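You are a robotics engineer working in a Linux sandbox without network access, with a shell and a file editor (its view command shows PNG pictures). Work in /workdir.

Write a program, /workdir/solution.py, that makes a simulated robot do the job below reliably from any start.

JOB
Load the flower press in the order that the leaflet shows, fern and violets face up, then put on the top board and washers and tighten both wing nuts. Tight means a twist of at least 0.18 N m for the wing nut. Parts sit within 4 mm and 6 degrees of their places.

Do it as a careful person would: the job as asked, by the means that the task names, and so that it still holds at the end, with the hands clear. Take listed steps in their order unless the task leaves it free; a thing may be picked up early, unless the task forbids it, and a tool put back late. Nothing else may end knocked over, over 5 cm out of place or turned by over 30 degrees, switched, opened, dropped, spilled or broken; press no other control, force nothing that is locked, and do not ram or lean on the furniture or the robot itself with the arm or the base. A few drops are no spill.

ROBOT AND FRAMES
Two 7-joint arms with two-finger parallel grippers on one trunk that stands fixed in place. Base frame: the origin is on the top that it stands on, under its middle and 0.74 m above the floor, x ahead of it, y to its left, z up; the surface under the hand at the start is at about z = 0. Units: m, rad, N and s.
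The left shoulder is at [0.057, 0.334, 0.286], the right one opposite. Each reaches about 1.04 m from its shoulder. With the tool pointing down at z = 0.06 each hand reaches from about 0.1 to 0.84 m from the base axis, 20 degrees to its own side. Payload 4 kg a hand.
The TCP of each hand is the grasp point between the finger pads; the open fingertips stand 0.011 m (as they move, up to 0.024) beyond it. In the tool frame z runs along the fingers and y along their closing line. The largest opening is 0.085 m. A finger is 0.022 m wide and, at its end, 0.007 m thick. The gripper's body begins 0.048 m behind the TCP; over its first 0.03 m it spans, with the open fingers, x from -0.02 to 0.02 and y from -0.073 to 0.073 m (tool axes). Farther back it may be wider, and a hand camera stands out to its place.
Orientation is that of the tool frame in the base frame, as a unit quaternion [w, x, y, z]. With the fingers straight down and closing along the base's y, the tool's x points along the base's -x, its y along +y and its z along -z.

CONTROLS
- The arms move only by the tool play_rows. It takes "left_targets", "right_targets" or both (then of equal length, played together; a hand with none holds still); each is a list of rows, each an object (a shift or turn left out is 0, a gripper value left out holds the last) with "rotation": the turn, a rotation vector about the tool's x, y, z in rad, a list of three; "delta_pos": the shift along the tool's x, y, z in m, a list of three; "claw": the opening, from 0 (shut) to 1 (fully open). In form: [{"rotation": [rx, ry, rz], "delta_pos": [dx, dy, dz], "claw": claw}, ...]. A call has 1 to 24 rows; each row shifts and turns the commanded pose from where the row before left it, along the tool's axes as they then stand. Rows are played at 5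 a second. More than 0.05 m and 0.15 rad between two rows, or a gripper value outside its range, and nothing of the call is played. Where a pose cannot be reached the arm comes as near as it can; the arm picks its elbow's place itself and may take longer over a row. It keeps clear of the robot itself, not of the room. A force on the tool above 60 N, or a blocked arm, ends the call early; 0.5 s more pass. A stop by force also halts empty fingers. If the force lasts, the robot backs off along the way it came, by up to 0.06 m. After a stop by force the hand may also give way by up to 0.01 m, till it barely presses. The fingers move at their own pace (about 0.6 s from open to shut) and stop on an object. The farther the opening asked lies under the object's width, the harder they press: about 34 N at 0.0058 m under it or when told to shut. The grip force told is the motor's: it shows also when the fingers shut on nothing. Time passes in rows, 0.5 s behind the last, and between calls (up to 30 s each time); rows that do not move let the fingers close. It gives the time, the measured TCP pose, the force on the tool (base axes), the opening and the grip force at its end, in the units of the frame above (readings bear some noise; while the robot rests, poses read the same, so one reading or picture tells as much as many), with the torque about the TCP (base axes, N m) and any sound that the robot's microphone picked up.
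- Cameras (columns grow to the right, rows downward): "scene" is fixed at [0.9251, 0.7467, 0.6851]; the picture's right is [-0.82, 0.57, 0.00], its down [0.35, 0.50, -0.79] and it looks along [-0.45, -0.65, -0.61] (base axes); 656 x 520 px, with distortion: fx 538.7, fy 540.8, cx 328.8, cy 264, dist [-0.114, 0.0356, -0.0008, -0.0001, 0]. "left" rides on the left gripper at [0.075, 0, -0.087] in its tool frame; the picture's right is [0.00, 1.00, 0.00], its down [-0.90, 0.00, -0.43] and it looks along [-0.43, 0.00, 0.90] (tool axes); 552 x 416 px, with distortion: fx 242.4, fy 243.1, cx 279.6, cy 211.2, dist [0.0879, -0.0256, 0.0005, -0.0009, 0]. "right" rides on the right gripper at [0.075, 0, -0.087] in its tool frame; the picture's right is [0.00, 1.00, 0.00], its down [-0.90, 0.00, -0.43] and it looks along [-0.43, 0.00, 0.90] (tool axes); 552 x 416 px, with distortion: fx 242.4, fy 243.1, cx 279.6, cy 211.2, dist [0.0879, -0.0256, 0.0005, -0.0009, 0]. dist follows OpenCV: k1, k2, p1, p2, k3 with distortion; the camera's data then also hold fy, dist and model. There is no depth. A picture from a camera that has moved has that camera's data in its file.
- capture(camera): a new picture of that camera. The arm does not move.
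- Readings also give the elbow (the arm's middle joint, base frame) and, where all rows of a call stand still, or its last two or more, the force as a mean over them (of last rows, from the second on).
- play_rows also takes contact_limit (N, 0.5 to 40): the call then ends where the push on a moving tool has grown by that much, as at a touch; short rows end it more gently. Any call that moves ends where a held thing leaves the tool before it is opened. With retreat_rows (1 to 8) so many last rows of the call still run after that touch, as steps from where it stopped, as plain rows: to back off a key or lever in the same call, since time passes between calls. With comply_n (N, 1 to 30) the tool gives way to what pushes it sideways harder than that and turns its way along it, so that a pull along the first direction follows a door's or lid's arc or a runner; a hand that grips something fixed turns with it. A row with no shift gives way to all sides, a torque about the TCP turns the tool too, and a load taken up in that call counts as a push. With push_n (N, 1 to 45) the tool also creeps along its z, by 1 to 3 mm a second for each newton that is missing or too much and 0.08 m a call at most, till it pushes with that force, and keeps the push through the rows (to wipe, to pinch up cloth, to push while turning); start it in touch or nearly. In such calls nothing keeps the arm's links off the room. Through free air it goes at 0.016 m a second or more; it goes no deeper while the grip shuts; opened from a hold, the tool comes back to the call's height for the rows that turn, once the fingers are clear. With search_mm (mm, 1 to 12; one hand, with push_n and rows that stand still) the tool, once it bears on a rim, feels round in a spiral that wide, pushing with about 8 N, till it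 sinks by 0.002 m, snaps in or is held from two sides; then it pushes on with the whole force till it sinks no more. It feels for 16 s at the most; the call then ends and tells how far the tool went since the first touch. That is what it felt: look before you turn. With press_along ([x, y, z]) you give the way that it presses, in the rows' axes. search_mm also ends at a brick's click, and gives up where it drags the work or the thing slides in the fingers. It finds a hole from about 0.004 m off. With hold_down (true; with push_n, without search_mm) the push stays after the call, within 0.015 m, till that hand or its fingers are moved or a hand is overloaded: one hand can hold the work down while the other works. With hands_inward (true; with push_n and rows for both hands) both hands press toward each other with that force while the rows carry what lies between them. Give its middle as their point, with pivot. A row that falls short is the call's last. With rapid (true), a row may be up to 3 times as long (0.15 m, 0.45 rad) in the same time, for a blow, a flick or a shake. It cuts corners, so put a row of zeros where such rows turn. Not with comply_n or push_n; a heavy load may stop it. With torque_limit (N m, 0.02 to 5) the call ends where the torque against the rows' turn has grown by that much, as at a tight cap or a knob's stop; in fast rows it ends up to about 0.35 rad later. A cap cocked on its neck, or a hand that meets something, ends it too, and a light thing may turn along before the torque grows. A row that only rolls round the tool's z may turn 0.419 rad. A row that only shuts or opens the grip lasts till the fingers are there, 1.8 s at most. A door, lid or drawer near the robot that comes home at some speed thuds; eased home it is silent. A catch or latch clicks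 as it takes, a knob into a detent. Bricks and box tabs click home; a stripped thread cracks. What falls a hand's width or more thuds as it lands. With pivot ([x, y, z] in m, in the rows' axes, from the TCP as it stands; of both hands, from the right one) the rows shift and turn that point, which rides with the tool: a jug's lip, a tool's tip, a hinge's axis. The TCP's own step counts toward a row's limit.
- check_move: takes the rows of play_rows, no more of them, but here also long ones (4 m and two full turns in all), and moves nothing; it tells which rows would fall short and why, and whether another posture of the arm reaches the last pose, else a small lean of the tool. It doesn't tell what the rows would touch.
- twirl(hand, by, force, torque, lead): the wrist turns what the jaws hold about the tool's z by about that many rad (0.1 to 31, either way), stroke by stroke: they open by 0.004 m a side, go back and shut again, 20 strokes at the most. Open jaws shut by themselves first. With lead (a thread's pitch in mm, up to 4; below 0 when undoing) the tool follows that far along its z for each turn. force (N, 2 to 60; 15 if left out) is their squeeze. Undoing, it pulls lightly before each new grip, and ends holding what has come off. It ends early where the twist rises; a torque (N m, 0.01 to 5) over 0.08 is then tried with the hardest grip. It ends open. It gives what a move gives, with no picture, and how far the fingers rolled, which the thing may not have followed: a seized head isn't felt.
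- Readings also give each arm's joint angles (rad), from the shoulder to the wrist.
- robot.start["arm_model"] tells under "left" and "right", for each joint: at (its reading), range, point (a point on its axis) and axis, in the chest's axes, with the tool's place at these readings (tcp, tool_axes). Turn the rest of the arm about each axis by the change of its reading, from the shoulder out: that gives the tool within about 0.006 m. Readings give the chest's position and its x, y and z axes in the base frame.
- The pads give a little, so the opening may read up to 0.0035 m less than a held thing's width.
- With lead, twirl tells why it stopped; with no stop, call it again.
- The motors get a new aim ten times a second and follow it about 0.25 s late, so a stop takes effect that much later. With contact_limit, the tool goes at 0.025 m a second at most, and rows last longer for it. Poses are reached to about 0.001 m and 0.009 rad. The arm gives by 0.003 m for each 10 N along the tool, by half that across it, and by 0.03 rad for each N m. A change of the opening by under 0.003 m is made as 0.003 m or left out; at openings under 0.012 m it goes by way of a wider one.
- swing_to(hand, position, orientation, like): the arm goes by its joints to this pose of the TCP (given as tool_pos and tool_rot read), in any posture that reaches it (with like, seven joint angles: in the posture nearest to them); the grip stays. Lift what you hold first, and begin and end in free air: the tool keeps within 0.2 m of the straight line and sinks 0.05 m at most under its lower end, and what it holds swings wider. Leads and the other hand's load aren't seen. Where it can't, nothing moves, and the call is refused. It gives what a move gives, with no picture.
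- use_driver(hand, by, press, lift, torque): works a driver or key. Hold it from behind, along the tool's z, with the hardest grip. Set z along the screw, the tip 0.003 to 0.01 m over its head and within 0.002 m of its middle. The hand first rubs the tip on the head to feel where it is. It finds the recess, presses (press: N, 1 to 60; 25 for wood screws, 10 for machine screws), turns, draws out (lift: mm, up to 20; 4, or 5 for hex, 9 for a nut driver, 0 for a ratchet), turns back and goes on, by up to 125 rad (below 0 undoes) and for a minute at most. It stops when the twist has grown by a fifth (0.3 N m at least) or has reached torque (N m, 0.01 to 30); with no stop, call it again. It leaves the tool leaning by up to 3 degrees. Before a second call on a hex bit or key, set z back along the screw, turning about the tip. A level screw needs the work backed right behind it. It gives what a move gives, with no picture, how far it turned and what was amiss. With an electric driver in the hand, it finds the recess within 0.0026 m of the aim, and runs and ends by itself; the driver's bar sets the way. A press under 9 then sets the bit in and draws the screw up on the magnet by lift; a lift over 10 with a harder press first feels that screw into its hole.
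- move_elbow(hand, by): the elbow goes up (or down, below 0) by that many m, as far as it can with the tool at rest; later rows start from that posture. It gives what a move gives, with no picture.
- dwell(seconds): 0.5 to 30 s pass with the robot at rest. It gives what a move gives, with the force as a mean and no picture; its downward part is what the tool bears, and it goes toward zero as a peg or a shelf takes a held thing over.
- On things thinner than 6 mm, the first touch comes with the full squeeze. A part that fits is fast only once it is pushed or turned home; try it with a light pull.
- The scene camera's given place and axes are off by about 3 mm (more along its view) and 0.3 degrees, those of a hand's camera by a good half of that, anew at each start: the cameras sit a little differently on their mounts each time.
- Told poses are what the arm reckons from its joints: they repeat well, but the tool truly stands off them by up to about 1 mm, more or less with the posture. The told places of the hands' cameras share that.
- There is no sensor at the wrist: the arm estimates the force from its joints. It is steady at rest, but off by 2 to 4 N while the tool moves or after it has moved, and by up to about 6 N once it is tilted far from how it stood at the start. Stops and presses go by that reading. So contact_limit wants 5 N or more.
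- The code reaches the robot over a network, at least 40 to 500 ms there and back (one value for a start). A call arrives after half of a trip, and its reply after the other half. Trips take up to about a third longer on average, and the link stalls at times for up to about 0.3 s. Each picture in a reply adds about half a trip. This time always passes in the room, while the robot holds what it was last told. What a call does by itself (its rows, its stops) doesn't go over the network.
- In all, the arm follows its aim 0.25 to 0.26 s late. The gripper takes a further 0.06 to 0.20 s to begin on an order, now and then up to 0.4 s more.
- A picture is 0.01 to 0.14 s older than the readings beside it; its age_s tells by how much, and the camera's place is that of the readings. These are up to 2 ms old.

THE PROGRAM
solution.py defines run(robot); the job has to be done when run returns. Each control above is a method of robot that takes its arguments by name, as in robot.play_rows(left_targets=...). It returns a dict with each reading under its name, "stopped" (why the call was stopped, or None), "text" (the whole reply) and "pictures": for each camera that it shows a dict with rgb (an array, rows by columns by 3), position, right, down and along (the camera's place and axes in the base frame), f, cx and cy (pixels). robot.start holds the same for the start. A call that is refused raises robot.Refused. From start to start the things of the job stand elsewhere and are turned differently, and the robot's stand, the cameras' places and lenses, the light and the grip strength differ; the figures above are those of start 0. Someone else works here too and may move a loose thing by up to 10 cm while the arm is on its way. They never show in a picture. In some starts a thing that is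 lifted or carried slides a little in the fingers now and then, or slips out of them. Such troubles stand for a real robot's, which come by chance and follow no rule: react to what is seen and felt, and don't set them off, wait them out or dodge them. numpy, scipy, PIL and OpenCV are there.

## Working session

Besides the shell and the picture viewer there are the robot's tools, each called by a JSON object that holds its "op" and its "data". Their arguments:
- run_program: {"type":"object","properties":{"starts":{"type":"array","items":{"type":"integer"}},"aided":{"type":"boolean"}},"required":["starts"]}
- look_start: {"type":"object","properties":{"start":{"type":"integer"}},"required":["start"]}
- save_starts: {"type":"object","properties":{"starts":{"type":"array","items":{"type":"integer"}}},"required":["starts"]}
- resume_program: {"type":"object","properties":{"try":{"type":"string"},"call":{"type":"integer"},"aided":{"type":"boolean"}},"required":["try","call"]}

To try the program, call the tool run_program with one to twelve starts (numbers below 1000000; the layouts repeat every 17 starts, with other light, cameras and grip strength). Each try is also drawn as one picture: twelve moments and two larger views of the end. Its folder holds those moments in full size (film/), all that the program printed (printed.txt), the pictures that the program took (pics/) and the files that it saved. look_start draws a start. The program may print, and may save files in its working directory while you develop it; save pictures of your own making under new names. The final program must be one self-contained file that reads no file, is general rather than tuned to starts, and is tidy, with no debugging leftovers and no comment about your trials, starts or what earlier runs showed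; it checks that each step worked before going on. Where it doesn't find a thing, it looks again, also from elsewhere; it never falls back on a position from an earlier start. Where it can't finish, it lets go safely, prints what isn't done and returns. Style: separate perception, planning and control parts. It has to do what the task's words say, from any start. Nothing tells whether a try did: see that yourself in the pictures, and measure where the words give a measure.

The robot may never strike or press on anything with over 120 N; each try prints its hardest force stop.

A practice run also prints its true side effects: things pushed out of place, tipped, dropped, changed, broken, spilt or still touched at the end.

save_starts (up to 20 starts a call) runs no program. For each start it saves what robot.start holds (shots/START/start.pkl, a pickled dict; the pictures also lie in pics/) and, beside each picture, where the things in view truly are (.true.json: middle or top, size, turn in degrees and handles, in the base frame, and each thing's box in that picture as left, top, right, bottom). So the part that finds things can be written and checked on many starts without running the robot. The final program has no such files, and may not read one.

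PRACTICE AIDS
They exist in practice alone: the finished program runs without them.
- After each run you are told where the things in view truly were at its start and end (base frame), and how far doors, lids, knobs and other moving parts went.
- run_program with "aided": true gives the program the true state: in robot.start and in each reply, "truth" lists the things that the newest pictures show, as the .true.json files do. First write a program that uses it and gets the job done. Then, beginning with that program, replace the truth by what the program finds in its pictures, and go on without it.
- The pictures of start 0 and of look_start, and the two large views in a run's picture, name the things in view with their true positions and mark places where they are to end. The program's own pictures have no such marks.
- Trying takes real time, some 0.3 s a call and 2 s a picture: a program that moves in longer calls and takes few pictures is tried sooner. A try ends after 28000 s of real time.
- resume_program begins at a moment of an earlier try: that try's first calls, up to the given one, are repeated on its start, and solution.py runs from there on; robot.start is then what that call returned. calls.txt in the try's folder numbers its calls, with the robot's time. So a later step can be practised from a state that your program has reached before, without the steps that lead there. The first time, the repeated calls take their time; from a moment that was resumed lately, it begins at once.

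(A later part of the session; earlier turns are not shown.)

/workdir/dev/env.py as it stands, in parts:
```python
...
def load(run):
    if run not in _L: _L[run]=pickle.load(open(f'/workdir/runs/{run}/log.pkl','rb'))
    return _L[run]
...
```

View /workdir/dev/a.png

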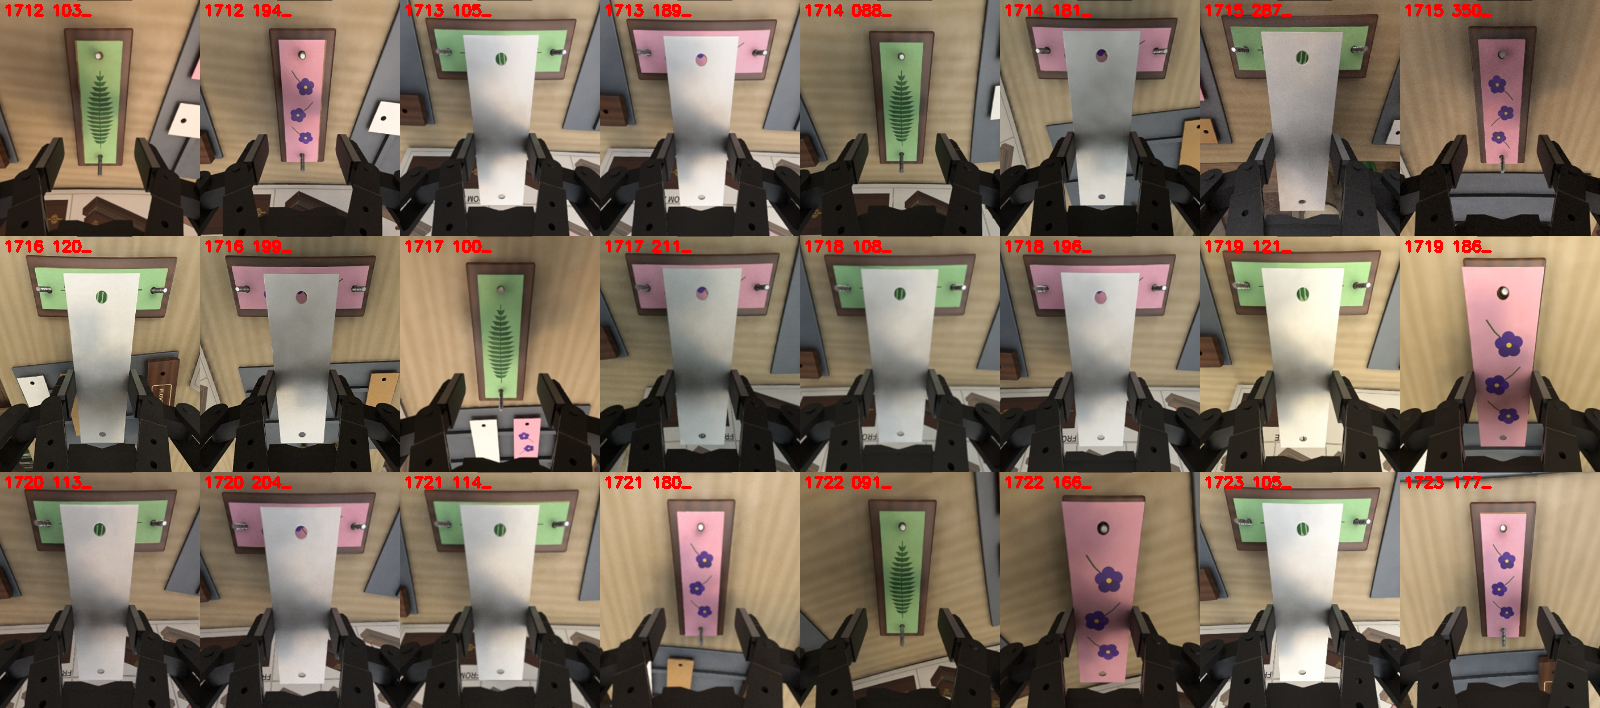

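```bash
cd /workdir && for s in 1712 1713; do echo == $s; grep -nE "spin|feels_tight|turn_tight|measure_nut|measure_press|SOUND" runs/046_start$s/trace.txt | awk '/spin/{n++} n>0' | sed -E 's/ w *[0-9]+//; s/-> None//; s/F \[.*//' | grep -vE "spin [a-z]+ -?3\.1[0-9]* 0\.0[1-9]" | cut -c1-170 | head -75; done
```

```text
== 1712
347: 601.4 spin left 0.8278 0.0000  [416.5 -16.7  78.4][44.6  0.2  0.2] gap 0.0137 Tz 0.25 
349: 609.0 spin left 3.1416 0.0000  [417.4 -17.   78.8][44.9 -0.1  0.1] gap 0.0137 Tz -0.08 
351: 617.4 spin left 3.1416 0.0000  [417.3 -16.5  78.5][44.8 -0.1  0.1] gap 0.0122 Tz -0.11 
353: 625.0 spin left 3.1416 0.0000  [415.8 -16.7  78.2][44.7  0.   0.1] gap 0.0122 Tz 0.0 
355: 633.3 spin left 3.1416 0.0000  [415.8 -16.9  78.3][44.9  0.3  0. ] gap 0.013 Tz 0.14 
357: 640.1 spin left 3.1416 0.0000  [416.  -16.4  79.3][44.7  0.  -0. ] gap 0.013 Tz 0.15 
359: 649.4 spin left 3.1416 0.0000  [417.3 -16.2  77.9][44.8 -0.1  0.1] gap 0.013 Tz -0.03 
361: 656.7 spin left 3.1416 0.0000  [417.3 -16.2  78. ][44.7 -0.   0.3] gap 0.013 Tz 0.22 
363: 665.1 spin left 3.1416 0.0000  [416.6 -16.4  78. ][44.9 -0.2  0.3] gap 0.013 Tz 0.06 
365: 673.2 spin left 3.1416 0.0000  [416.6 -17.2  77.9][45.  -0.2  0.3] gap 0.013 Tz 0.05 
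367: 681.6 spin left 3.1416 0.0000  [417.5 -16.3  78.4][44.8 -0.2  0.2] gap 0.013 Tz 0.08 
369: 688.2 spin left 3.1416 0.0000  [417.1 -15.8  78.7][44.9  0.2  0.2] gap 0.013 Tz -0.08 
372: 695.3 spin left 3.1416 0.0000 -> stopped in row 8 (left hand): the torque grew by the amount asked; the commanded pose is now the measured one [417.7 -12.3  77.7][78
373: 696.1 spin left 0.0800  [418.5 -12.1  77.8][74.8 -0.3 -0.5] gap 0.014 Tz 0.36 
374: 696.9 spin left 0.0800  [418.6 -11.8  77.7][70.  -0.2 -0.4] gap 0.014 Tz 0.65 
375: 696.9 feels_tight left 1.1908 0.0400 -> True 
376: 696.9 turn_tight left 0.8278  [418.6 -11.8  77.7][70.  -0.2 -0.4]
382: 710.2 measure_press V96 -> True <press base [490.3 -11.4  20. ] y-0.9 t0.0 r0 s1.00>
389: 727.9 measure_nut_on_stud left 1 -> <wing nut [562.9 -12.   56.5] y87.9 t0.0 r0 s0.70> 
393: 735.5 spin left 0.4865 0.0000  [562.4 -12.1  78.2][60.   0.1  0.1] gap 0.0137 Tz 0.28 
396: 741.8 spin left 3.1416 0.0000 -> stopped in row 3 (left hand): the torque grew by the amount asked; the commanded pose is now the measured one [562.7 -12.4  78. ][20
397: 742.5 spin left 0.0800  [562.7 -12.4  78. ][202.5   0.   -0. ] gap 0.0137 Tz 0.01 
398: 743.3 spin left 0.0800  [562.7 -12.4  77.9][198.2   0.   -0. ] gap 0.0137 Tz 0.18 
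399: 744.1 spin left 0.0800  [562.7 -12.4  77.9][193.2   0.   -0. ] gap 0.0137 Tz 0.13 
400: 744.1 feels_tight left 3.1668 0.1200 -> False 
401: 747.6 spin left 2.3268 0.0000  [562.6 -13.   77.7][60.  -0.1  0.2] gap 0.0137 Tz -0.1 
403: 755.9 spin left 3.1416 0.0000  [562.  -13.2  78.2][60.1 -0.1  0.2] gap 0.0137 Tz -0.1 
405: 764.2 spin left 3.1416 0.0000  [562.9 -11.8  77.4][60.1 -0.1  0.2] gap 0.0137 Tz -0.12 
407: 771.8 spin left 3.1416 0.0000  [562.8 -11.4  77. ][60.1 -0.1  0.1] gap 0.013 Tz -0.07 
409: 779.6 spin left 3.1416 0.0000  [562.5 -12.6  77.5][60.  -0.1  0.1] gap 0.013 Tz 0.07 
411: 787.4 spin left 3.1416 0.0000  [562.5 -12.3  77.4][59.7  0.1  0.1] gap 0.0122 Tz -0.08 
413: 795.3 spin left 3.1416 0.0000  [563.2 -11.8  77.2][60.  0. -0.] gap 0.013 Tz 0.1 
415: 803.0 spin left 3.1416 0.0000  [562.4 -12.3  77.3][60.  -0.1  0.2] gap 0.013 Tz -0.15 
417: 811.5 spin left 3.1416 0.0000  [562.3 -12.6  78.1][60.  -0.1  0.1] gap 0.013 Tz -0.18 
419: 820.1 spin left 3.1416 0.0000  [562.2 -12.3  77.2][59.8  0.  -0. ] gap 0.013 Tz 0.09 
421: 830.2 spin left 3.1416 0.0000  [562.3 -11.9  77.4][60.1 -0.2 -0. ] gap 0.013 Tz -0.01 
424: 837.8 spin left 3.1416 0.0000 -> stopped in row 9 (left hand): the torque grew by the amount asked; the commanded pose is now the measured one [561.3 -14.   77.2][77
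425: 838.6 spin left 0.0800  [561.3 -14.5  77.2][73.2 -0.1  0.5] gap 0.013 Tz 0.18 
426: 839.4 spin left 0.0800  [561.4 -15.2  77.2][68.4 -0.1  0.6] gap 0.0133 Tz 0.15 
427: 840.2 spin left 0.0800  [561.2 -15.6  77.2][64.3 -0.   0.6] gap 0.0137 Tz 0.47 
428: 841.0 spin left 0.0800  [561.1 -16.1  77.2][59.8 -0.1  0.5] gap 0.014 Tz 0.51 
429: 841.0 feels_tight left 0.9025 -0.0100 -> True 
430: 841.0 turn_tight left 0.4865  [561.1 -16.1  77.2][59.8 -0.1  0.5]
436: 856.3 measure_press V99 -> True <press base [489.3 -11.6  20. ] y-5.0 t0.0 r0 s0.92>
439: 859.5 measure_nut_on_stud right 0 -> <wing nut [416.4  -5.7  50.4] y93.0 t0.0 r0 s0.69> 
443: 861.4 measure_press V102 -> True <press base [489.3 -11.8  20. ] y-5.0 t0.0 r0 s1.00>
446: 864.9 measure_nut_on_stud right 1 -> <wing nut [559.7 -17.9  49.9] y86.8 t0.0 r0 s0.70> 
449: 867.3 measure_press V105 -> True <press base [489.1 -11.7  20. ] y-5.0 t0.0 r0 s1.00>
455: 878.6 measure_nut_on_stud left 0 -> <wing nut [417.9  -5.3  50.6] y93.0 t0.0 r0 s0.64> 
459: 885.2 spin left 0.0300  [417.8  -5.6  78.6][91.6  0.2 -0. ] gap 0.0475 Tz 0.02 
461: 888.8 spin left 0.0400  [417.6  -5.6  78.7][89.4  0.2  0. ] gap 0.0137 Tz 0.14 
462: 889.6 spin left 0.0400  [417.6  -5.6  78.7][86.9  0.1 -0.1] gap 0.0137 Tz 0.03 
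463: 890.4 spin left 0.0400  [417.7  -5.7  79. ][84.7  0.1  0.1] gap 0.0137 Tz 0.05 
464: 891.1 spin left 0.0400  [417.5  -5.1  78.8][82.5  0.2  0. ] gap 0.0137 Tz 0.02 
465: 891.9 spin left 0.0400  [417.6  -4.8  78.8][80.2  0.2 -0.1] gap 0.0137 Tz 0.09 
466: 892.7 spin left 0.0400  [417.6  -5.1  78.8][77.5  0.1 -0.2] gap 0.0133 Tz 0.06 
467: 893.5 spin left 0.0400  [417.5  -5.3  78.8][75.5  0.1 -0.2] gap 0.0133 Tz 0.1 
468: 894.3 spin left 0.0400  [417.4  -5.5  78.8][73.   0.1 -0.2] gap 0.0133 Tz 0.13 
469: 895.1 spin left 0.0400  [417.4  -5.4  78.8][70.6  0.1 -0.1] gap 0.013 Tz -0.01 
470: 896.1 spin left 0.0400  [417.4  -5.4  78.8][68.8  0.1 -0.1] gap 0.013 Tz 0.09 
471: 897.0 spin left 0.0400  [417.3  -5.4  78.8][66.5  0.1 -0.1] gap 0.013 Tz 0.0 
472: 897.8 spin left 0.0400  [417.3  -5.4  78.8][64.  -0.  -0.3] gap 0.013 Tz 0.07 
473: 898.6 spin left 0.0400  [417.3  -5.4  78.8][61.8  0.  -0.2] gap 0.013 Tz 0.21 
474: 899.4 spin left 0.0400  [417.4  -5.4  78.8][59.3 -0.  -0.3] gap 0.013 Tz 0.09 
475: 900.2 spin left 0.0400  [417.4  -5.3  78.8][57.2  0.  -0. ] gap 0.013 Tz 0.21 
476: 901.0 spin left 0.0400  [417.4  -5.3  78.8][55.  -0.1 -0.1] gap 0.013 Tz 0.1 
477: 901.8 spin left 0.0400  [417.4  -5.3  78.8][52.7  0.1 -0.2] gap 0.013 Tz 0.11 
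478: 902.6 spin left 0.0400  [417.5  -5.4  78.8][50.4  0.  -0.3] gap 0.013 Tz 0.2 
479: 903.4 spin left 0.0400  [417.5  -5.4  78.8][48.4  0.  -0.3] gap 0.013 Tz 0.06 
480: 904.1 spin left 0.0400  [417.5  -5.3  78.8][46.2  0.  -0.3] gap 0.013 Tz 0.18 
481: 904.9 spin left 0.0400  [417.6  -5.1  78.8][43.8  0.  -0.3] gap 0.013 Tz 0.12 
482: 905.8 spin left 0.0400  [417.5  -4.9  78.8][41.3 -0.1 -0.3] gap 0.013 Tz 0.19 
483: 906.6 spin left 0.0400  [418.3  -4.9  78.5][39.2 -0.1 -0.1] gap 0.013 Tz 0.07 
484: 907.4 spin left 0.0400  [418.3  -4.9  78.4][36.8 -0.2 -0.2] gap 0.013 Tz 0.18 
485: 908.2 spin left 0.0400  [418.4  -4.7  78.4][34.6 -0.3 -0.2] gap 0.013 Tz 0.26 
== 1713
320: 527.8 spin right 3.1170 0.0000  [392.9 -28.5  78. ][-225.3    0.1   -0.1] gap 0.0136 Tz 0.17 
322: 534.1 spin right 3.1416 0.0000  [393.1 -29.2  78.5][-225.2    0.1    0. ] gap 0.0136 Tz 0.04 
324: 540.7 spin right 3.1416 0.0000  [393.  -28.1  78. ][-225.3   -0.1   -0. ] gap 0.0129 Tz -0.09 
326: 548.0 spin right 3.1416 0.0000  [393.9 -29.2  78.4][-224.9    0.     0.3] gap 0.0129 Tz 0.1 
328: 554.8 spin right 3.1416 0.0000  [393.  -28.8  78.3][-225.2   -0.     0.1] gap 0.0129 Tz 0.13 
330: 561.5 spin right 3.1416 0.0000  [393.5 -28.7  78.6][-225.3    0.     0.3] gap 0.0129 Tz 0.08 
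332: 568.1 spin right 3.1416 0.0000  [393.1 -28.4  78.4][-225.    -0.3    0. ] gap 0.0129 Tz -0.05 
334: 575.0 spin right 3.1416 0.0000  [393.1 -28.7  77.7][-225.2   -0.1    0.2] gap 0.0129 Tz 0.01 
336: 583.3 spin right 3.1416 0.0000  [393.1 -28.6  78.3][-225.3    0.    -0. ] gap 0.0129 Tz 0.16 
338: 590.1 spin right 3.1416 0.0000  [392.6 -28.4  78.2][-225.    -0.     0.1] gap 0.0129 Tz 0.12 
340: 596.8 spin right 3.1416 0.0000  [392.4 -27.8  77.9][-225.4    0.1    0. ] gap 0.0129 Tz -0.08 
342: 603.6 spin right 3.1416 0.0000  [392.7 -28.1  78.4][-224.7    0.     0.3] gap 0.0131 Tz 0.23 
345: 608.9 spin right 3.1416 0.0000 -> stopped in row 3 (right hand): the torque grew by the amount asked; the commanded pose is now the measured one [392.2 -28.   78. ][
346: 609.7 spin right 0.0800  [392.1 -28.1  77.9][-72.2   0.6  -0.1] gap 0.0136 Tz 0.62 
347: 609.7 feels_tight right 3.3288 0.0800 -> True 
348: 609.7 turn_tight right 3.1170  [392.1 -28.1  77.9][-72.2   0.6  -0.1]
354: 622.6 measure_press V87 -> True <press base [446.4  24.7  20. ] y43.7 t0.0 r0 s1.00>
361: 640.6 measure_nut_on_stud right 1 -> <wing nut [496.4  71.8  56.4] y136.1 t0.0 r0 s0.68> 
366: 657.9 spin right 3.1416 0.0000  [496.5  72.   77.3][-225.3    0.2   -0.2] gap 0.0136 Tz 0.08 
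368: 665.7 spin right 3.1416 0.0000  [496.7  71.6  77.7][-225.     0.    -0.1] gap 0.0124 Tz 0.21 
370: 673.5 spin right 3.1416 0.0000  [496.1  72.3  77.5][-225.2    0.3   -0. ] gap 0.0124 Tz 0.16 
372: 681.0 spin right 3.1416 0.0000  [496.5  72.1  77.9][-225.2    0.2    0.1] gap 0.0124 Tz -0.04 
374: 688.5 spin right 3.1416 0.0000  [495.6  71.5  77.9][-225.2   -0.1   -0.3] gap 0.0124 Tz 0.06 
376: 696.0 spin right 3.1416 0.0000  [496.8  72.   77.8][-225.2   -0.     0.1] gap 0.0129 Tz 0.08 
378: 703.9 spin right 3.1416 0.0000  [495.8  71.3  77.8][-225.3    0.1   -0.2] gap 0.0129 Tz 0.16 
380: 711.9 spin right 3.1416 0.0000  [496.   72.   77.5][-225.4   -0.     0.1] gap 0.0129 Tz 0.09 
382: 720.3 spin right 3.1416 0.0000  [496.   71.8  77.5][-225.2   -0.2   -0.2] gap 0.0129 Tz 0.08 
384: 729.4 spin right 3.1416 0.0000  [496.7  71.7  78. ][-225.1    0.    -0.1] gap 0.0129 Tz 0.31 
385: 730.2 spin right 0.0800  [496.7  71.8  78. ][-229.5    0.    -0.1] gap 0.0129 Tz 0.11 
386: 731.0 spin right 0.0800  [496.8  71.8  78. ][-234.4    0.1   -0.1] gap 0.0129 Tz 0.1 
387: 731.9 spin right 0.0800  [496.8  71.9  78. ][-238.8    0.1    0.1] gap 0.0129 Tz 0.01 
388: 731.9 feels_tight right 0.6000 0.0800 -> False 
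389: 736.2 spin right -3.3816 0.0480  [496.8  71.9  78.2][-44.9  -0.1   0.3] gap 0.0481 Tz 0.05 
390: 740.0 spin right 3.1416 0.0000  [495.8  70.8  77.8][-225.5    0.    -0.1] gap 0.0129 Tz 0.1 
393: 747.9 spin right 3.1416 0.0000 -> stopped in row 9 (right hand): the torque grew by the amount asked; the commanded pose is now the measured one [496.8  71.1  77.7][
394: 748.7 spin right 0.0800  [498.   70.2  77.7][-226.7   -0.     0.4] gap 0.0129 Tz 0.11 
395: 749.5 spin right 0.0800  [498.1  70.3  77.7][-231.3    0.1    0.4] gap 0.0129 Tz 0.17 
396: 750.4 spin right 0.0800  [498.2  70.3  77.7][-235.5    0.     0.4] gap 0.0129 Tz 0.09 
397: 750.4 feels_tight right 0.6471 0.0800 -> False 
398: 754.5 spin right -3.3345 0.0480  [498.2  70.2  78. ][-44.7  -0.1  -0. ] gap 0.0481 Tz 0.18 
400: 756.7 spin right 3.1416 0.0000 -> stopped in row 4 (right hand): the torque grew by the amount asked; the commanded pose is now the measured one [498.3  69.2  77.5][
401: 757.5 spin right 0.0800  [499.1  68.5  77.6][-86.2  -0.   -0.2] gap 0.0129 Tz 0.3 
402: 758.3 spin right 0.0800  [499.4  67.7  77.5][-90.   -0.2  -0.1] gap 0.0136 Tz 0.74 
403: 758.3 feels_tight right 3.0936 0.0800 -> True 
404: 758.3 turn_tight right 0.0196  [499.4  67.7  77.5][-90.   -0.2  -0.1]
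410: 771.0 measure_press V90 -> True <press base [446.2  23.1  20. ] y40.6 t0.0 r0 s0.92>
414: 775.9 measure_nut_on_stud left 0 -> <wing nut [391.6 -24.3  50.7] y130.4 t0.0 r0 s0.68> 
418: 777.5 measure_press V93 -> True <press base [446.1  23.   20. ] y40.6 t0.0 r0 s1.00>
421: 782.7 measure_nut_on_stud left 1 -> <wing nut [500.6  69.7  50. ] y115.0 t0.0 r0 s0.67> 
424: 787.3 measure_press V96 -> True <press base [446.8  23.5  20. ] y40.7 t0.0 r0 s1.00>
430: 800.1 measure_nut_on_stud right 0 -> <wing nut [390.5 -26.1  50.9] y129.9 t0.0 r0 s0.65> 
434: 809.9 spin right 0.0300  [390.5 -25.9  78. ][-51.8   0.   -0. ] gap 0.0483 Tz 0.28 
436: 814.0 spin right 0.0400  [390.5 -26.   78. ][-53.9   0.   -0. ] gap 0.0136 Tz 0.32 
437: 814.8 spin right 0.0400  [390.6 -26.1  78. ][-56.6  -0.1   0.1] gap 0.0136 Tz 0.19 
438: 815.6 spin right 0.0400  [390.5 -26.   78. ][-58.7  -0.1   0.1] gap 0.0131 Tz 0.23 
439: 816.4 spin right 0.0400  [390.5 -25.9  78. ][-61.1  -0.1   0.1] gap 0.0131 Tz 0.1 
440: 817.2 spin right 0.0400  [390.6 -26.1  78. ][-63.3   0.1   0.1] gap 0.0131 Tz 0.11 
441: 818.0 spin right 0.0400  [390.6 -26.2  77.9][-65.5   0.1   0.1] gap 0.0131 Tz 0.06 
442: 818.9 spin right 0.0400  [390.6 -26.1  77.9][-67.7   0.1   0.2] gap 0.0129 Tz 0.24 
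443: 819.7 spin right 0.0400  [390.6 -26.1  77.9][-70.    0.1   0.2] gap 0.0129 Tz 0.29 
444: 820.5 spin right 0.0400  [390.7 -26.2  77.9][-72.2   0.1   0.2] gap 0.0124 Tz 0.03 
445: 821.4 spin right 0.0400  [390.7 -26.2  77.9][-74.5   0.1   0.2] gap 0.0124 Tz 0.29 
446: 822.2 spin right 0.0400  [390.7 -26.2  77.9][-77.1   0.1   0.2] gap 0.0124 Tz 0.18 
447: 823.0 spin right 0.0400  [390.7 -26.2  77.9][-79.2   0.1   0.2] gap 0.0124 Tz 0.13 
448: 823.8 spin right 0.0400  [390.7 -26.2  77.9][-81.2   0.1   0.2] gap 0.0124 Tz 0.18 
449: 824.6 spin right 0.0400  [390.7 -26.2  77.9][-83.7   0.1   0.2] gap 0.0124 Tz 0.18 
450: 825.5 spin right 0.0400  [390.7 -26.2  77.9][-85.7   0.1   0.2] gap 0.0124 Tz 0.32 
451: 826.3 spin right 0.0400  [390.7 -26.2  77.9][-88.3   0.1   0.2] gap 0.0124 Tz 0.2 
452: 827.1 spin right 0.0400  [390.7 -26.2  77.9][-90.6   0.1   0.2] gap 0.0124 Tz 0.26 
453: 827.9 spin right 0.0400  [390.7 -26.3  77.9][-92.8   0.1   0.2] gap 0.0124 Tz 0.09 
454: 828.7 spin right 0.0400  [390.6 -26.2  77.8][-95.2   0.1   0.3] gap 0.0124 Tz 0.22 
455: 829.6 spin right 0.0400  [390.6 -26.2  77.8][-97.3   0.1   0.3] gap 0.0129 Tz 0.42 
456: 831.1 spin right 0.0400  [390.1 -25.6  77.8][-99.7  -0.2   0.1] gap 0.0129 Tz 0.15 
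457: 832.7 spin right 0.0400  [390.6 -26.6  77.7][-102.    -0.1    0.2] gap 0.0129 Tz 0.13 
458: 833.6 spin right 0.0400  [389.7 -26.1  77.9][-103.9    0.2   -0.1] gap 0.0131 Tz 0.32 
```

```bash
cd /workdir && sed -n 267,312p runs/046_start1717/trace.txt | cut -c1-230
```

```text
 490.4 w  794 @call 363 put_on_stud wing nut
 490.4 w  796     move_elbow None 
 496.7 w  800 begin  -> Opt(left [440.8 444.7  97. ][210.   0.   0.] c0) 
 496.7 w  802 brass_spots V65 0.0120 -> (<wing nut [501.7 479.1   3.5] y0.0 t0.0 r0 s0.92>) 
 498.3 w  804 measure_brass left <wing nut [501.4 479.7   3.5] y0.0 t0.0 r0 s0.99> [501.4 479.7  92. ][210.   0.   0.] -> <wing nut [500.1 478.6   6. ] y7.9 t0.0 r0 s0.81> 
 498.3 w  807     move_elbow None 
 503.4 w  810 begin  -> Opt(left [509.8 409.3 104.4][-82.1   0.    0. ] c0) 
 503.4 w  811 brass_spots V67 0.0145 -> (<wing nut [501.6 479.3   6. ] y0.0 t0.0 r0 s0.91>) 
 505.0 w  813 measure_brass left <wing nut [500.1 478.6   6. ] y7.9 t0.0 r0 s0.81> [500.1 478.6  99.4][-82.1   0.    0. ] -> <wing nut [501.2 479.    6. ] y7.7 t0.0 r0 s0.76> 
 508.1 w  816 settle left [501.2 479.   56.4][-82.3   0.    0. ] -> None err [-0.   0.2  0.6][ 0.1  0.3 -0. ]
 509.8 w  818 lower left [501.2 479.   34.4][-82.3   0.    0. ] -> -0.0004 err [-0.  -0.2 -0.4][-0.3 -0.1  0.4] F[1.3, -1.9, -0.7]
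 512.8 w  822 shut left 0.0360 0.0000 -> None gap 0.0359 F 33.8 [500.9 478.8  34.1][277.4  -0.2   0.3]
 512.8 w  822 hold left <wing nut [501.2 479.    6. ] y7.7 t0.0 r0 s0.76> 0.0145 -> None <wing nut [ 0.2  0.1 28.1] y89.7 t179.7 r-0 s0.76>
 512.8 w  822 close_on left Grasp([501.2 479.   34.4][-82.3   0.    0. ] feel=False c0) <wing nut [501.2 479.    6. ] y7.7 t0.0 r0 s0.76> -> None gap 0.0359 F 33.8 J [ 2.4 -0.8  2.6  1.8  0.6  0.7 -1.8]
 514.0 w  824 lift  -> None <wing nut [ 0.2  0.1 28.1] y89.7 t179.7 r-0 s0.76>
 514.0 w  826 !! begin  NoWay no arm can get there
 514.0 w  826 !! put_on_stud False wing nut NoWay no arm can get there
 514.0 w  829 watch_held left -> (V69,0.0007) <wing nut [-0.1  0.7 27.8] y89.7 t179.8 r-0 s0.87> p-0.2
 514.0 w  833     move_elbow None 
 519.7 w  836 begin  -> Opt(left [517.3 344.2  94.2][300.   -0.2   0. ] c1) 
 523.5 w  841 lower left [517.3 344.2  33.2][300.   -0.2   0. ] -> 0.0008 err [0.1 0.4 0.8][-0.1  0.1 -0.2] F[2.6, 0.3, 1.4]
 525.5 w  843 let_go left -> None [-0.   0.2  0.4][ 0.4  0.1 -0.1] gap 0.0496
 526.7 w  845 set_down left [517.3 344.2  34.2][300.   -0.2   0. ] -> None 
 526.7 w  845 put_aside left -> None 
 526.7 w  846     move_elbow None 
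 530.7 w  848 begin  -> Opt(left [450.  82. 115.][269.9   0.    0. ] c0) 
 530.7 w  849 measure_press V70 -> True <press base [450.4  82.3  20. ] y89.6 t0.0 r0 s1.00>
 530.7 w  849 seen_on_stud (V70) wing nut 0 -> None 
 530.7 w  849 brass_spots V70 -> () 
 530.7 w  852     move_elbow None 
 535.5 w  854 begin  -> Opt(left [567.6 295.2  99.7][315.   0.   0.] c0) 
 535.5 w  856 brass_spots V71 0.0147 -> (<wing nut [517.7 346.1   6.2] y0.0 t0.0 r0 s0.99>) 
 537.9 w  860 measure_brass left <wing nut [518.2 344.8   6.2] y30.3 t0.4 r0 s0.87> [518.1 344.7  94.7][315.   0.   0.] -> <wing nut [517.9 345.4   6. ] y30.2 t0.0 r0 s0.81> 
 537.9 w  863     move_elbow None 
 543.0 w  865 begin  -> Opt(left [553.2 284.9 104.4][-59.8   0.    0. ] c0) 
 543.0 w  867 brass_spots V73 0.0145 -> (<wing nut [518.  345.7   6. ] y0.0 t0.0 r0 s0.98>) 
 544.8 w  870 measure_brass left <wing nut [517.9 345.4   6. ] y30.2 t0.0 r0 s0.81> [517.9 345.4  99.4][-59.8   0.    0. ] -> <wing nut [517.7 345.1   6. ] y30.7 t0.0 r0 s0.81> 
 548.7 w  873 settle left [517.7 345.1  56.4][-59.3   0.    0. ] -> None err [-0.5 -0.1 -0.2][ 0.  -0.   0.3]
 550.5 w  875 lower left [517.7 345.1  34.4][-59.3   0.    0. ] -> -0.0005 err [-0.2 -0.3 -0.5][ 0.   0.2 -0.1] F[1.0, -1.6, 2.2]
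 553.6 w  880 shut left 0.0360 0.0000 -> None gap 0.0359 F 34.1 [517.8 345.   34.4][300.8   0.2  -0.3]
 553.6 w  880 hold left <wing nut [517.7 345.1   6. ] y30.7 t0.0 r0 s0.81> 0.0145 -> None <wing nut [ 0.1 -0.1 28.4] y90.0 t179.7 r0 s0.81>
 553.6 w  880 close_on left Grasp([517.7 345.1  34.4][-59.3   0.    0. ] feel=False c0) <wing nut [517.7 345.1   6. ] y30.7 t0.0 r0 s0.81> -> None gap 0.0359 F 34.1 J [ 2.7 -0.8  2.6  1.8  0.6  0.7 -2.5]
 554.9 w  882 lift  -> None <wing nut [ 0.1 -0.1 28.4] y90.0 t179.7 r0 s0.81>
 554.9 w  884 !! begin  NoWay no arm can get there
 554.9 w  884 !! put_on_stud True wing nut NoWay no arm can get there
 554.9 w  887 watch_held left -> (V75,0.0006) <wing nut [-0.1  0.5 28.3] y90.0 t179.0 r0 s0.86> p0.2
```

```bash
cd /workdir && ls -t dev | head -40; grep -l "restore(" dev/*.py; grep -h "J \[" runs/04[346]_*/trace.txt | sed 's/.*J \[//' | awk '$1>1.6||$1<-1.6||$2<0' | sort | uniq -c | sort -rn | head -20; grep -c "J \[ 2\." runs/04[346]_*/trace.txt | grep -v ":0"; grep -h SOUND runs/04[346]_*/trace.txt | sed 's/.*SOUND//' | sort | uniq -c; grep -h "swing_to" runs/*/trace.txt | cut -c1-200 | head
```

```text
a.png
refeel.py
prints.pkl
faces.py
trace.py
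stuck.py
exp13.py
mock.py
plan.py
exp12.py
exp11.py
exp10.py
exp6.py
exp8.py
exp9.py
exp7.py
ids.py
x3.py
x2.py
x1.py
mall.sh
lays.pkl
chk3.py
kin.py
chk2.py
chk1.py
q.py
exp2.py
state.py
t1.py
h5.py
h4.py
h3.py
h2.py
exp5.py
h1.py
exp3.py
w6.py
w3.py
exp4.py
dev/exp2.py
dev/trace.py
      1  2.8  0.8  0.2  2.4  0.1  0.6 -2.9]
      1  2.7 -0.9  2.5  1.5  0.7  0.9 -1.1]
      1  2.7 -0.9  2.5  1.5  0.6  0.9 -2.5]
      1  2.7 -0.8  2.6  1.9  0.7  0.7 -1.9]
      1  2.7 -0.8  2.6  1.8  0.6  0.7 -2.5]
      1  2.7 -0.7  2.6  2.1  0.8  0.6 -0.7]
      1  2.7 -0.7  2.6  2.1  0.8  0.6 -0.3]
      1  2.7 -0.7  2.5  2.1  0.8  0.6 -2.4]
      1  2.7 -0.7  2.5  2.1  0.8  0.6  0.4]
      1  2.6 -1.1  2.2  1.5  1.   1.1 -2.3]
      1  2.6 -1.   2.2  1.5  0.9  1.  -2.3]
      1  2.5 -0.9  2.2  1.8  1.   0.9 -2.5]
      1  2.4 -1.   2.   2.1  1.2  0.9  1.4]
      1  2.4 -0.9  2.2  2.1  1.1  0.8  0.8]
      1  2.4 -0.9  2.1  2.1  1.1  0.9 -2.1]
      1  2.4 -0.9  2.1  2.1  1.1  0.9  1.1]
      1  2.4 -0.8  2.6  1.8  0.6  0.7 -1.8]
      1  2.4 -0.7  2.7  2.1  0.6  0.5 -2.5]
      1  2.4  0.8 -0.3  2.4  0.6  0.7 -0.3]
      1  2.3 -1.   1.9  2.1  1.2  1.  -1.5]
runs/044_start1702/trace.txt:1
runs/046_start1717/trace.txt:18
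runs/046_start1719/trace.txt:1
 757.3 w 1142     swing_to None 
 852.8 w 1279     swing_to None 
 296.8 w  460     swing_to None 
 969.0 w 1412     swing_to None 
 779.6 w 1528     swing_to None 
1151.4 w 2109     swing_to None 
```

```bash
cd /workdir && ls runs/046_start1717 runs/046_start1712; head -c 1500 runs/046_start1717/calls.txt; grep -n "@call" runs/046_start1712/trace.txt | tail -6; grep -h "J \[" runs/046_start1717/trace.txt | sed -E 's/Grasp.*J//' | head -14
```

```text
runs/046_start1712:
calls.txt
film
film.png
log.pkl
pics
printed.txt
solution.py
states.pkl
trace.txt

runs/046_start1717:
calls.txt
film
film.png
log.pkl
pics
printed.txt
solution.py
states.pkl
trace.txt
1 1.0 s play_rows
2 1.9 s play_rows
3 4.5 s move_elbow
4 4.7 s check_move
5 9.4 s play_rows
6 9.6 s check_move
7 14.5 s play_rows
8 14.7 s capture
9 17.9 s check_move
10 21.5 s play_rows
11 21.7 s capture
12 22.8 s move_elbow
13 23.0 s check_move
14 28.3 s play_rows
15 28.5 s capture
16 30.0 s move_elbow
17 30.3 s check_move
18 33.9 s play_rows
19 34.2 s check_move
20 39.2 s play_rows
21 39.4 s capture
22 39.8 s check_move
23 45.8 s play_rows
24 46.0 s capture
25 48.3 s move_elbow
26 48.5 s check_move
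27 50.7 s play_rows
28 50.9 s capture
29 52.5 s play_rows
30 53.3 s play_rows
31 54.2 s play_rows
32 55.1 s play_rows
33 56.0 s play_rows
34 57.7 s play_rows
35 59.6 s play_rows
36 60.7 s play_rows
37 61.9 s play_rows
38 62.3 s check_move
39 65.2 s play_rows
40 65.4 s capture
41 65.7 s check_move
42 68.8 s play_rows
43 69.7 s play_rows
44 69.9 s capture
45 70.9 s play_rows
46 74.6 s play_rows
47 75.7 s play_rows
48 76.5 s play_rows
49 77.7 s play_rows
50 77.9 s capture
51 78.5 s check_move
52 83.6 s play_rows
53 86.0 s move_elbow
54 86.2 s check_move
55 89.4 s play_rows
56 89.6 s capture
57 91.2 s play_rows
58 92.8 s play_rows
59 94.5 s play_rows
60 96.8 s play_rows
61 97.9 s play_rows
62 99.2 s play_rows
63 99.3 s capture
64 101.3 s move_elbow
65 101.5 s check_move
66 104.8 s play_rows
67 105.0 s capture
68 106.2 s move_elbow
69 106.5 s check_move
70 109.5 s play_rows
71 110.4 s play_rows
72 110.6 s capture
73 111.6 s play_rows
74 112.5 s play_rows
75 113.3 s play_rows
76 114.2216: 364.5 w  617 @call 311 put_on_stud wing nut
267: 441.1 w  733 @call 372 put_on_stud wing nut
333: 570.8 w  938 @call 469 tighten 0
380: 707.0 w 1733 @call 524 tighten 1
434: 850.9 w 2320 @call 586 check_nut 0
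441: 859.5 w 2333 @call 595 check_nut 1
  60.7 w   70 close_on right  [ 0.7  0.6  0.2  2.3 -0.4  0.3 -1.7]
  97.9 w  127 close_on left  [ 2.7 -0.7  2.5  2.1  0.8  0.6 -2.4]
 138.2 w  190 close_on left  [ 2.6 -1.1  2.2  1.5  1.   1.1 -2.3]
 176.7 w  255 close_on left  [ 2.5 -0.9  2.2  1.8  1.   0.9 -2.5]
 217.3 w  317 close_on right  [ 0.7  0.8  0.4  1.8 -0.5  0.7 -1.5]
 248.7 w  371 close_on right  [ 0.7  0.7  0.4  2.  -0.5  0.5 -1.5]
 277.0 w  423 close_on right  [ 0.6  0.9  0.4  1.4 -0.4  0.9 -1.5]
 307.1 w  473 close_on right  [ 1.2  1.1  0.4  0.9 -0.5  1.  -2.3]
 352.8 w  537 close_on left  [ 2.4 -0.7  2.7  2.1  0.6  0.5 -2.5]
 394.2 w  611 close_on right  [ 0.3  0.6  0.2  2.1 -0.3  0.4  0.4]
 431.0 w  685 close_on right  [0.2 0.7 0.1 1.8 0.1 0.7 0.9]
 512.8 w  822 close_on left  [ 2.4 -0.8  2.6  1.8  0.6  0.7 -1.8]
 553.6 w  880 close_on left  [ 2.7 -0.8  2.6  1.8  0.6  0.7 -2.5]
 595.8 w  941 close_on left  [ 2.4 -0.9  2.1  2.1  1.1  0.9 -2.1]
```

```bash
cd /workdir && cat dev/exp2.py; sed -n 1,30p runs/046_start1717/trace.txt | cut -c1-200; cat > /tmp/j.py <<'EOF'
import pickle,numpy as np
np.set_printoptions(precision=2,suppress=True,linewidth=200)
L=pickle.load(open('/workdir/runs/046_start1717/log.pkl','rb'))
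for e in L[:16]:
    r=e[2]; print(e[0],r['time_s'],np.array(r['left_joint angles']),np.array(r['left_tool_pos']))
EOF
python3 /tmp/j.py; grep -n "class Kinematics" -A250 src/20_planning.py | cut -d- -f2- | sed -n 1,60p
```

```text
def tru(w):
    w.look(); return [(t['centre'],t['yaw']) for t in LOG[-1][1].get('truth',[]) if t['name'] in('wing nut','press base')]
def rr(a,per=0.415):
    n=int(np.ceil(abs(a)/per)); return [{"rotation":[0.0,0.0,a/n]}]*n
def st(w): return (round(np.degrees(w.pose[3]),1),np.round(w.pose[:3]*1000,1).tolist(),w.gap,w.reading('wrist_torque')[2],w.reading('wrist_force'),w.reading('joint angles')[6])
def main_resume(robot):
    job=Job(robot); restore(job,STATE); hands=job.hands
    for a in job.arms: a.command=a.pose
    end=0; job.recover(); studs=studs_of(job.layout.press)
    w=max(job.arms,key=lambda arm:(studs[end]-studs[1-end])@unit(shoulder(arm.side)-studs[end]))
    T('t0'); w.call('dwell',seconds=3); T('idle')
    w.other.park()
    S=np.radians(165)
    def get_on():
        nut=hands.measure_nut_on_stud(w,end)
        at=np.array([*nut.position[:2],job.layout.stack_top+WASHER_THICKNESS+0.0045+fingertip_depth(0.014)])
        ps=[np.array([*at,nut.yaw+t,0,0]) for t in (0,np.pi)]
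        p=min(ps,key=lambda p:abs(reference_posture(w.side,p[None])[4][0]%(2*np.pi)-np.pi-w.side*S/2))
        w.travel(raised(p,0.04),0.048); w.settle(raised(p,0.025)); w.lower(p); T('on',st(w),tru(w))
    get_on()
    stroke=[{"claw":0.018/MAX_GAP},*rr(S),{"claw":0.048/MAX_GAP},*rr(-S)]
    for k in range(3):
        r=w.play(stroke); T('free stroke',r['stopped'],st(w)); T('   ',tru(w))
    w.rise(0.06); T('up'); w.call('dwell',seconds=2); T('idle')
    w.park()
    hands.hold_press(w.other,end); T('held'); w.call('dwell',seconds=2); T('idle held')
    get_on()
    for k in range(2):
        r=w.play(stroke,torque_limit=0.3); T('held stroke',r['stopped'],st(w)); T('   ',tru(w))
        if r['stopped']: break
    w.set_gap(0.048); w.command=w.pose; w.rise(0.06); w.other.let_go(0.02); w.other.rise(0.08); T('end'); w.call('dwell',seconds=2); T('idle')
G['main']=main_resume
   0.0 w    0 @call 0 prepare
   1.9 w    4     move_elbow None 
  14.5 w   20 survey  -> (vent card,fern blotter,cover blotter,vent card,violet blotter,cover blotter,vent card,top board) (<leaflet [257.6 -17.8   0. ] y91.0 t60.0 r0 s0.88>,<press base [443.8  79.3 
  21.5 w   25 begin  -> Opt(left [443.8  79.3 115. ][89.4  0.   0. ] c-30) 
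  21.5 w   27     move_elbow None 
  28.3 w   34 calibrate left -> None [1.1 0.6 2.5 0.  0.6 0.1]
  28.3 w   36     move_elbow None 
  39.2 w   44 begin  -> Opt(right [450.2  80.7 115. ][269.8   0.    0. ] c-30) 
  45.8 w   53 calibrate right -> None [ 0.1  0.9 -1.   0.8 -0.1 -0.1]
  45.8 w   53 @call 24 load_layer vent card
  45.8 w   55     move_elbow None 
  50.7 w   58 begin  -> Opt(right [ 326.9 -158.2  115.5][91.3  0.  -0. ] c0) 
  56.0 w   63 settle right [ 338.8 -155.4   52.1][92.5  0.  -0. ] -> None err [0.1 0.3 0.1][ 0.1  0.2 -0.3]
  57.7 w   65 lower right [ 338.8 -155.4   30.1][92.5  0.  -0. ] -> -0.0001 err [-0.2  0.2 -0.1][ 0.1  0.2 -0.4] F[0.3, -0.7, 1.8]
  60.7 w   70 shut right 0.0500 0.0000 -> None gap 0.05 F 34.1 [ 339.  -155.4   30.3][-267.4   -0.2    0. ]
  60.7 w   70 hold right <vent card [ 338.8 -155.4   16.6] y92.5 t0.0 r0 s1.00> 0.0000 -> None <vent card [-0.   0.  13.7] y-179.9 t179.8 r0 s1.00>
  60.7 w   70 close_on right Grasp([ 338.8 -155.4   30.1][92.5  0.  -0. ] feel=False c0) <vent card [ 338.8 -155.4   16.6] y92.5 t0.0 r0 s1.00> -> None gap 0.05 F 34.1 J [ 0.7  0.6  0.2  2.3 -0.4  0.3
  61.9 w   73 lift  -> None <vent card [-0.   0.  13.7] y-179.9 t179.8 r0 s1.00>
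  65.2 w   79 begin  -> Opt(right [376.   80.1 150. ][180.1   0.    0. ] c0) 
  65.2 w   80 watch_held right -> (V6,0.0009) <vent card [ 0.1  0.  13.2] y-179.9 t179.2 r-0 s0.97> p0.1
  65.2 w   80 measure_press V6 -> True <press base [451.1  79.9  20. ] y90.1 t0.0 r0 s1.00>
  69.7 w   90 watch_held right -> (V7,0.0007) <vent card [ 0.2  0.  13.2] y-179.8 t179.1 r-0 s1.00> p0.5
  70.9 w   91 settle right [451.1  80.3  85.2][90.3  0.5  0.1] -> None err [ 0.1  0.3 -0.4][ 0.  -0.1  0.3]
  74.6 w   99 lower right [451.1  80.3  42. ][90.3  0.5  0.1] -> -0.0008 err [ 0.1 -0.6 -0.8][ 0.  -0.1  0.1] F[-0.3, 0.3, 1.6]
  74.6 w   99 has_gone_on right -0.0008 -> True 
  76.5 w  102 let_go right -> None [ 0.  -0.3 -0.3][ 0.   0.2 -0.2] gap 0.0648
  77.7 w  104 measure_press V8 -> True <press base [450.9  80.   20. ] y90.1 t0.0 r0 s0.99>
  77.7 w  104 note_stacked V8 vent card -> True 
  77.7 w  104 load_layer False vent card -> None ======
  77.7 w  104 @call 50 load_layer fern blotter
scene 14.5 [ 1.77 -0.18  2.52  1.52  0.1   1.47  1.1 ] [0.32 0.61 0.36]
left 21.5 [ 3.06 -0.81  2.12  1.76  0.8   1.04  0.34] [0.45 0.08 0.12]
left 28.3 [ 3.06 -0.81  2.12  1.77  0.81  1.04 -2.81] [0.44 0.08 0.12]
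right 39.2 [ 1.34 -0.63  1.42  1.53  0.63  1.69 -1.81] [0.32 0.61 0.36]
right 45.8 [ 1.34 -0.63  1.42  1.53  0.63  1.69 -1.81] [0.32 0.61 0.36]
right 50.7 [ 1.34 -0.63  1.42  1.53  0.63  1.69 -1.81] [0.32 0.61 0.36]
right 65.2 [ 1.34 -0.63  1.42  1.53  0.63  1.69 -1.81] [0.32 0.61 0.36]
right 69.7 [ 1.34 -0.63  1.42  1.53  0.63  1.69 -1.81] [0.32 0.61 0.36]
right 77.7 [ 1.34 -0.63  1.42  1.53  0.63  1.69 -1.81] [0.32 0.61 0.36]
left 89.4 [ 2.47 -0.56  2.31  2.04  0.57  0.79 -2.2 ] [0.44 0.34 0.12]
left 99.2 [ 2.49 -0.56  2.33  2.04  0.58  0.78 -2.21] [0.44 0.34 0.11]
left 104.8 [ 3.06 -0.63  2.1   1.92  0.66  0.99 -1.28] [0.38 0.08 0.15]
left 110.4 [ 3.06 -0.89  2.1   1.78  0.91  1.03 -2.88] [0.45 0.08 0.09]
left 121.7 [ 3.01 -0.89  1.99  1.76  0.91  1.13 -2.89] [0.45 0.08 0.12]
left 126.5 [ 2.52 -0.96  2.09  1.47  0.86  1.21 -2.25] [0.6  0.36 0.12]
left 147.1 [ 3.05 -0.64  2.07  1.92  0.67  1.   -1.29] [0.38 0.08 0.15]
64:class Kinematics:
    """Predicts an arm's joint angles: they follow the tool by the smallest change that does it."""

    def __init__(self, model, chest):
        self.at, self.limits = np.array(model["at"]), np.transpose(model["range"])
        self.points, self.hinges = np.add(chest, model["point"]), unit(np.array(model["axis"]))
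        axes = Rotation.from_matrix(np.transpose(model["tool_axes"])).as_matrix()
        self.tool = Body(np.add(chest, model["tcp"]), axes)

    def forward(self, joints):
        """The tool's frame, a point on each joint's axis, and these axes."""
        link, points, hinges = Body(np.zeros(3), np.eye(3)), [], []
        for point, hinge, angle in zip(self.points, self.hinges, joints - self.at):
            points.append(link.to_world(point))
            hinges.append(link.axes @ hinge)
            axes = link.axes @ turn(angle * hinge)
            link = Body(points[-1] - axes @ point, axes)
        return self.tool.carried_by(link), np.array(points), np.array(hinges)

    def solve(self, joints, goal):
        """The joint angles near these that put the tool at goal, and the elbow's place; None if there are none."""
        for _ in range(8):
            tool, points, hinges = self.forward(joints)
            error = np.concatenate([goal.position - tool.position, cv2.Rodrigues(goal.axes @ tool.axes.T)[0].ravel()])
            if np.abs(error).max() < 0.002:
                return joints, points[3]
            jacobian = np.vstack([np.cross(hinges, tool.position - points).T, hinges.T])
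            for _ in range(2):
                step = jacobian.T @ np.linalg.solve(jacobian @ jacobian.T + 2e-5 * np.eye(6), error)
                jacobian = jacobian * ((joints + step > self.limits[0]) & (joints + step < self.limits[1]))
            joints = np.clip(joints + step * min(1.0, 0.25 / np.abs(step).max()), *self.limits)
        return None

    def follow(self, joints, poses):
        """The joint angles after these poses and the elbow's place at each; None if the arm would not get along."""
        least, elbows = np.where(joints[[1, 5]] > 0, np.minimum(LEAST_BENDS, joints[[1, 5]] - 0.02), -np.inf), []
        for position, axes in zip(poses[:, :3], tool_axes(poses)):
            solution = self.solve(joints, Body(position, axes))
            if solution is None or (solution[0][[1, 5]] < least).any():
                return None
            joints = solution[0]
            elbows.append(solution[1])
        return joints, np.array(elbows)


def capsule_distance(points, a, b, radius):
    share = np.clip((points - a) @ (b - a) / max((b - a) @ (b - a), 1e-12), 0, 1)
    return np.linalg.norm(points - a - share[..., None] * (b - a), axis=-1) - radius


def box_distance(points, body, half_size):
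    excess = np.abs(body.to_local(points)) - half_size
    return np.linalg.norm(np.maximum(excess, 0), axis=-1) + np.minimum(excess.max(axis=-1), 0)


def leaflet_distance(points, leaflet):
    """Distance to the wedge that the leaning leaflet and its foot take up."""
    on_sheet = leaflet.to_local(points)
    back = -(points - leaflet.position) @ unit(leaflet.axes[:, 2] * [1, 1, 0])
    across = np.abs(on_sheet[..., 0]) - LEAFLET_WIDTH / 2
```

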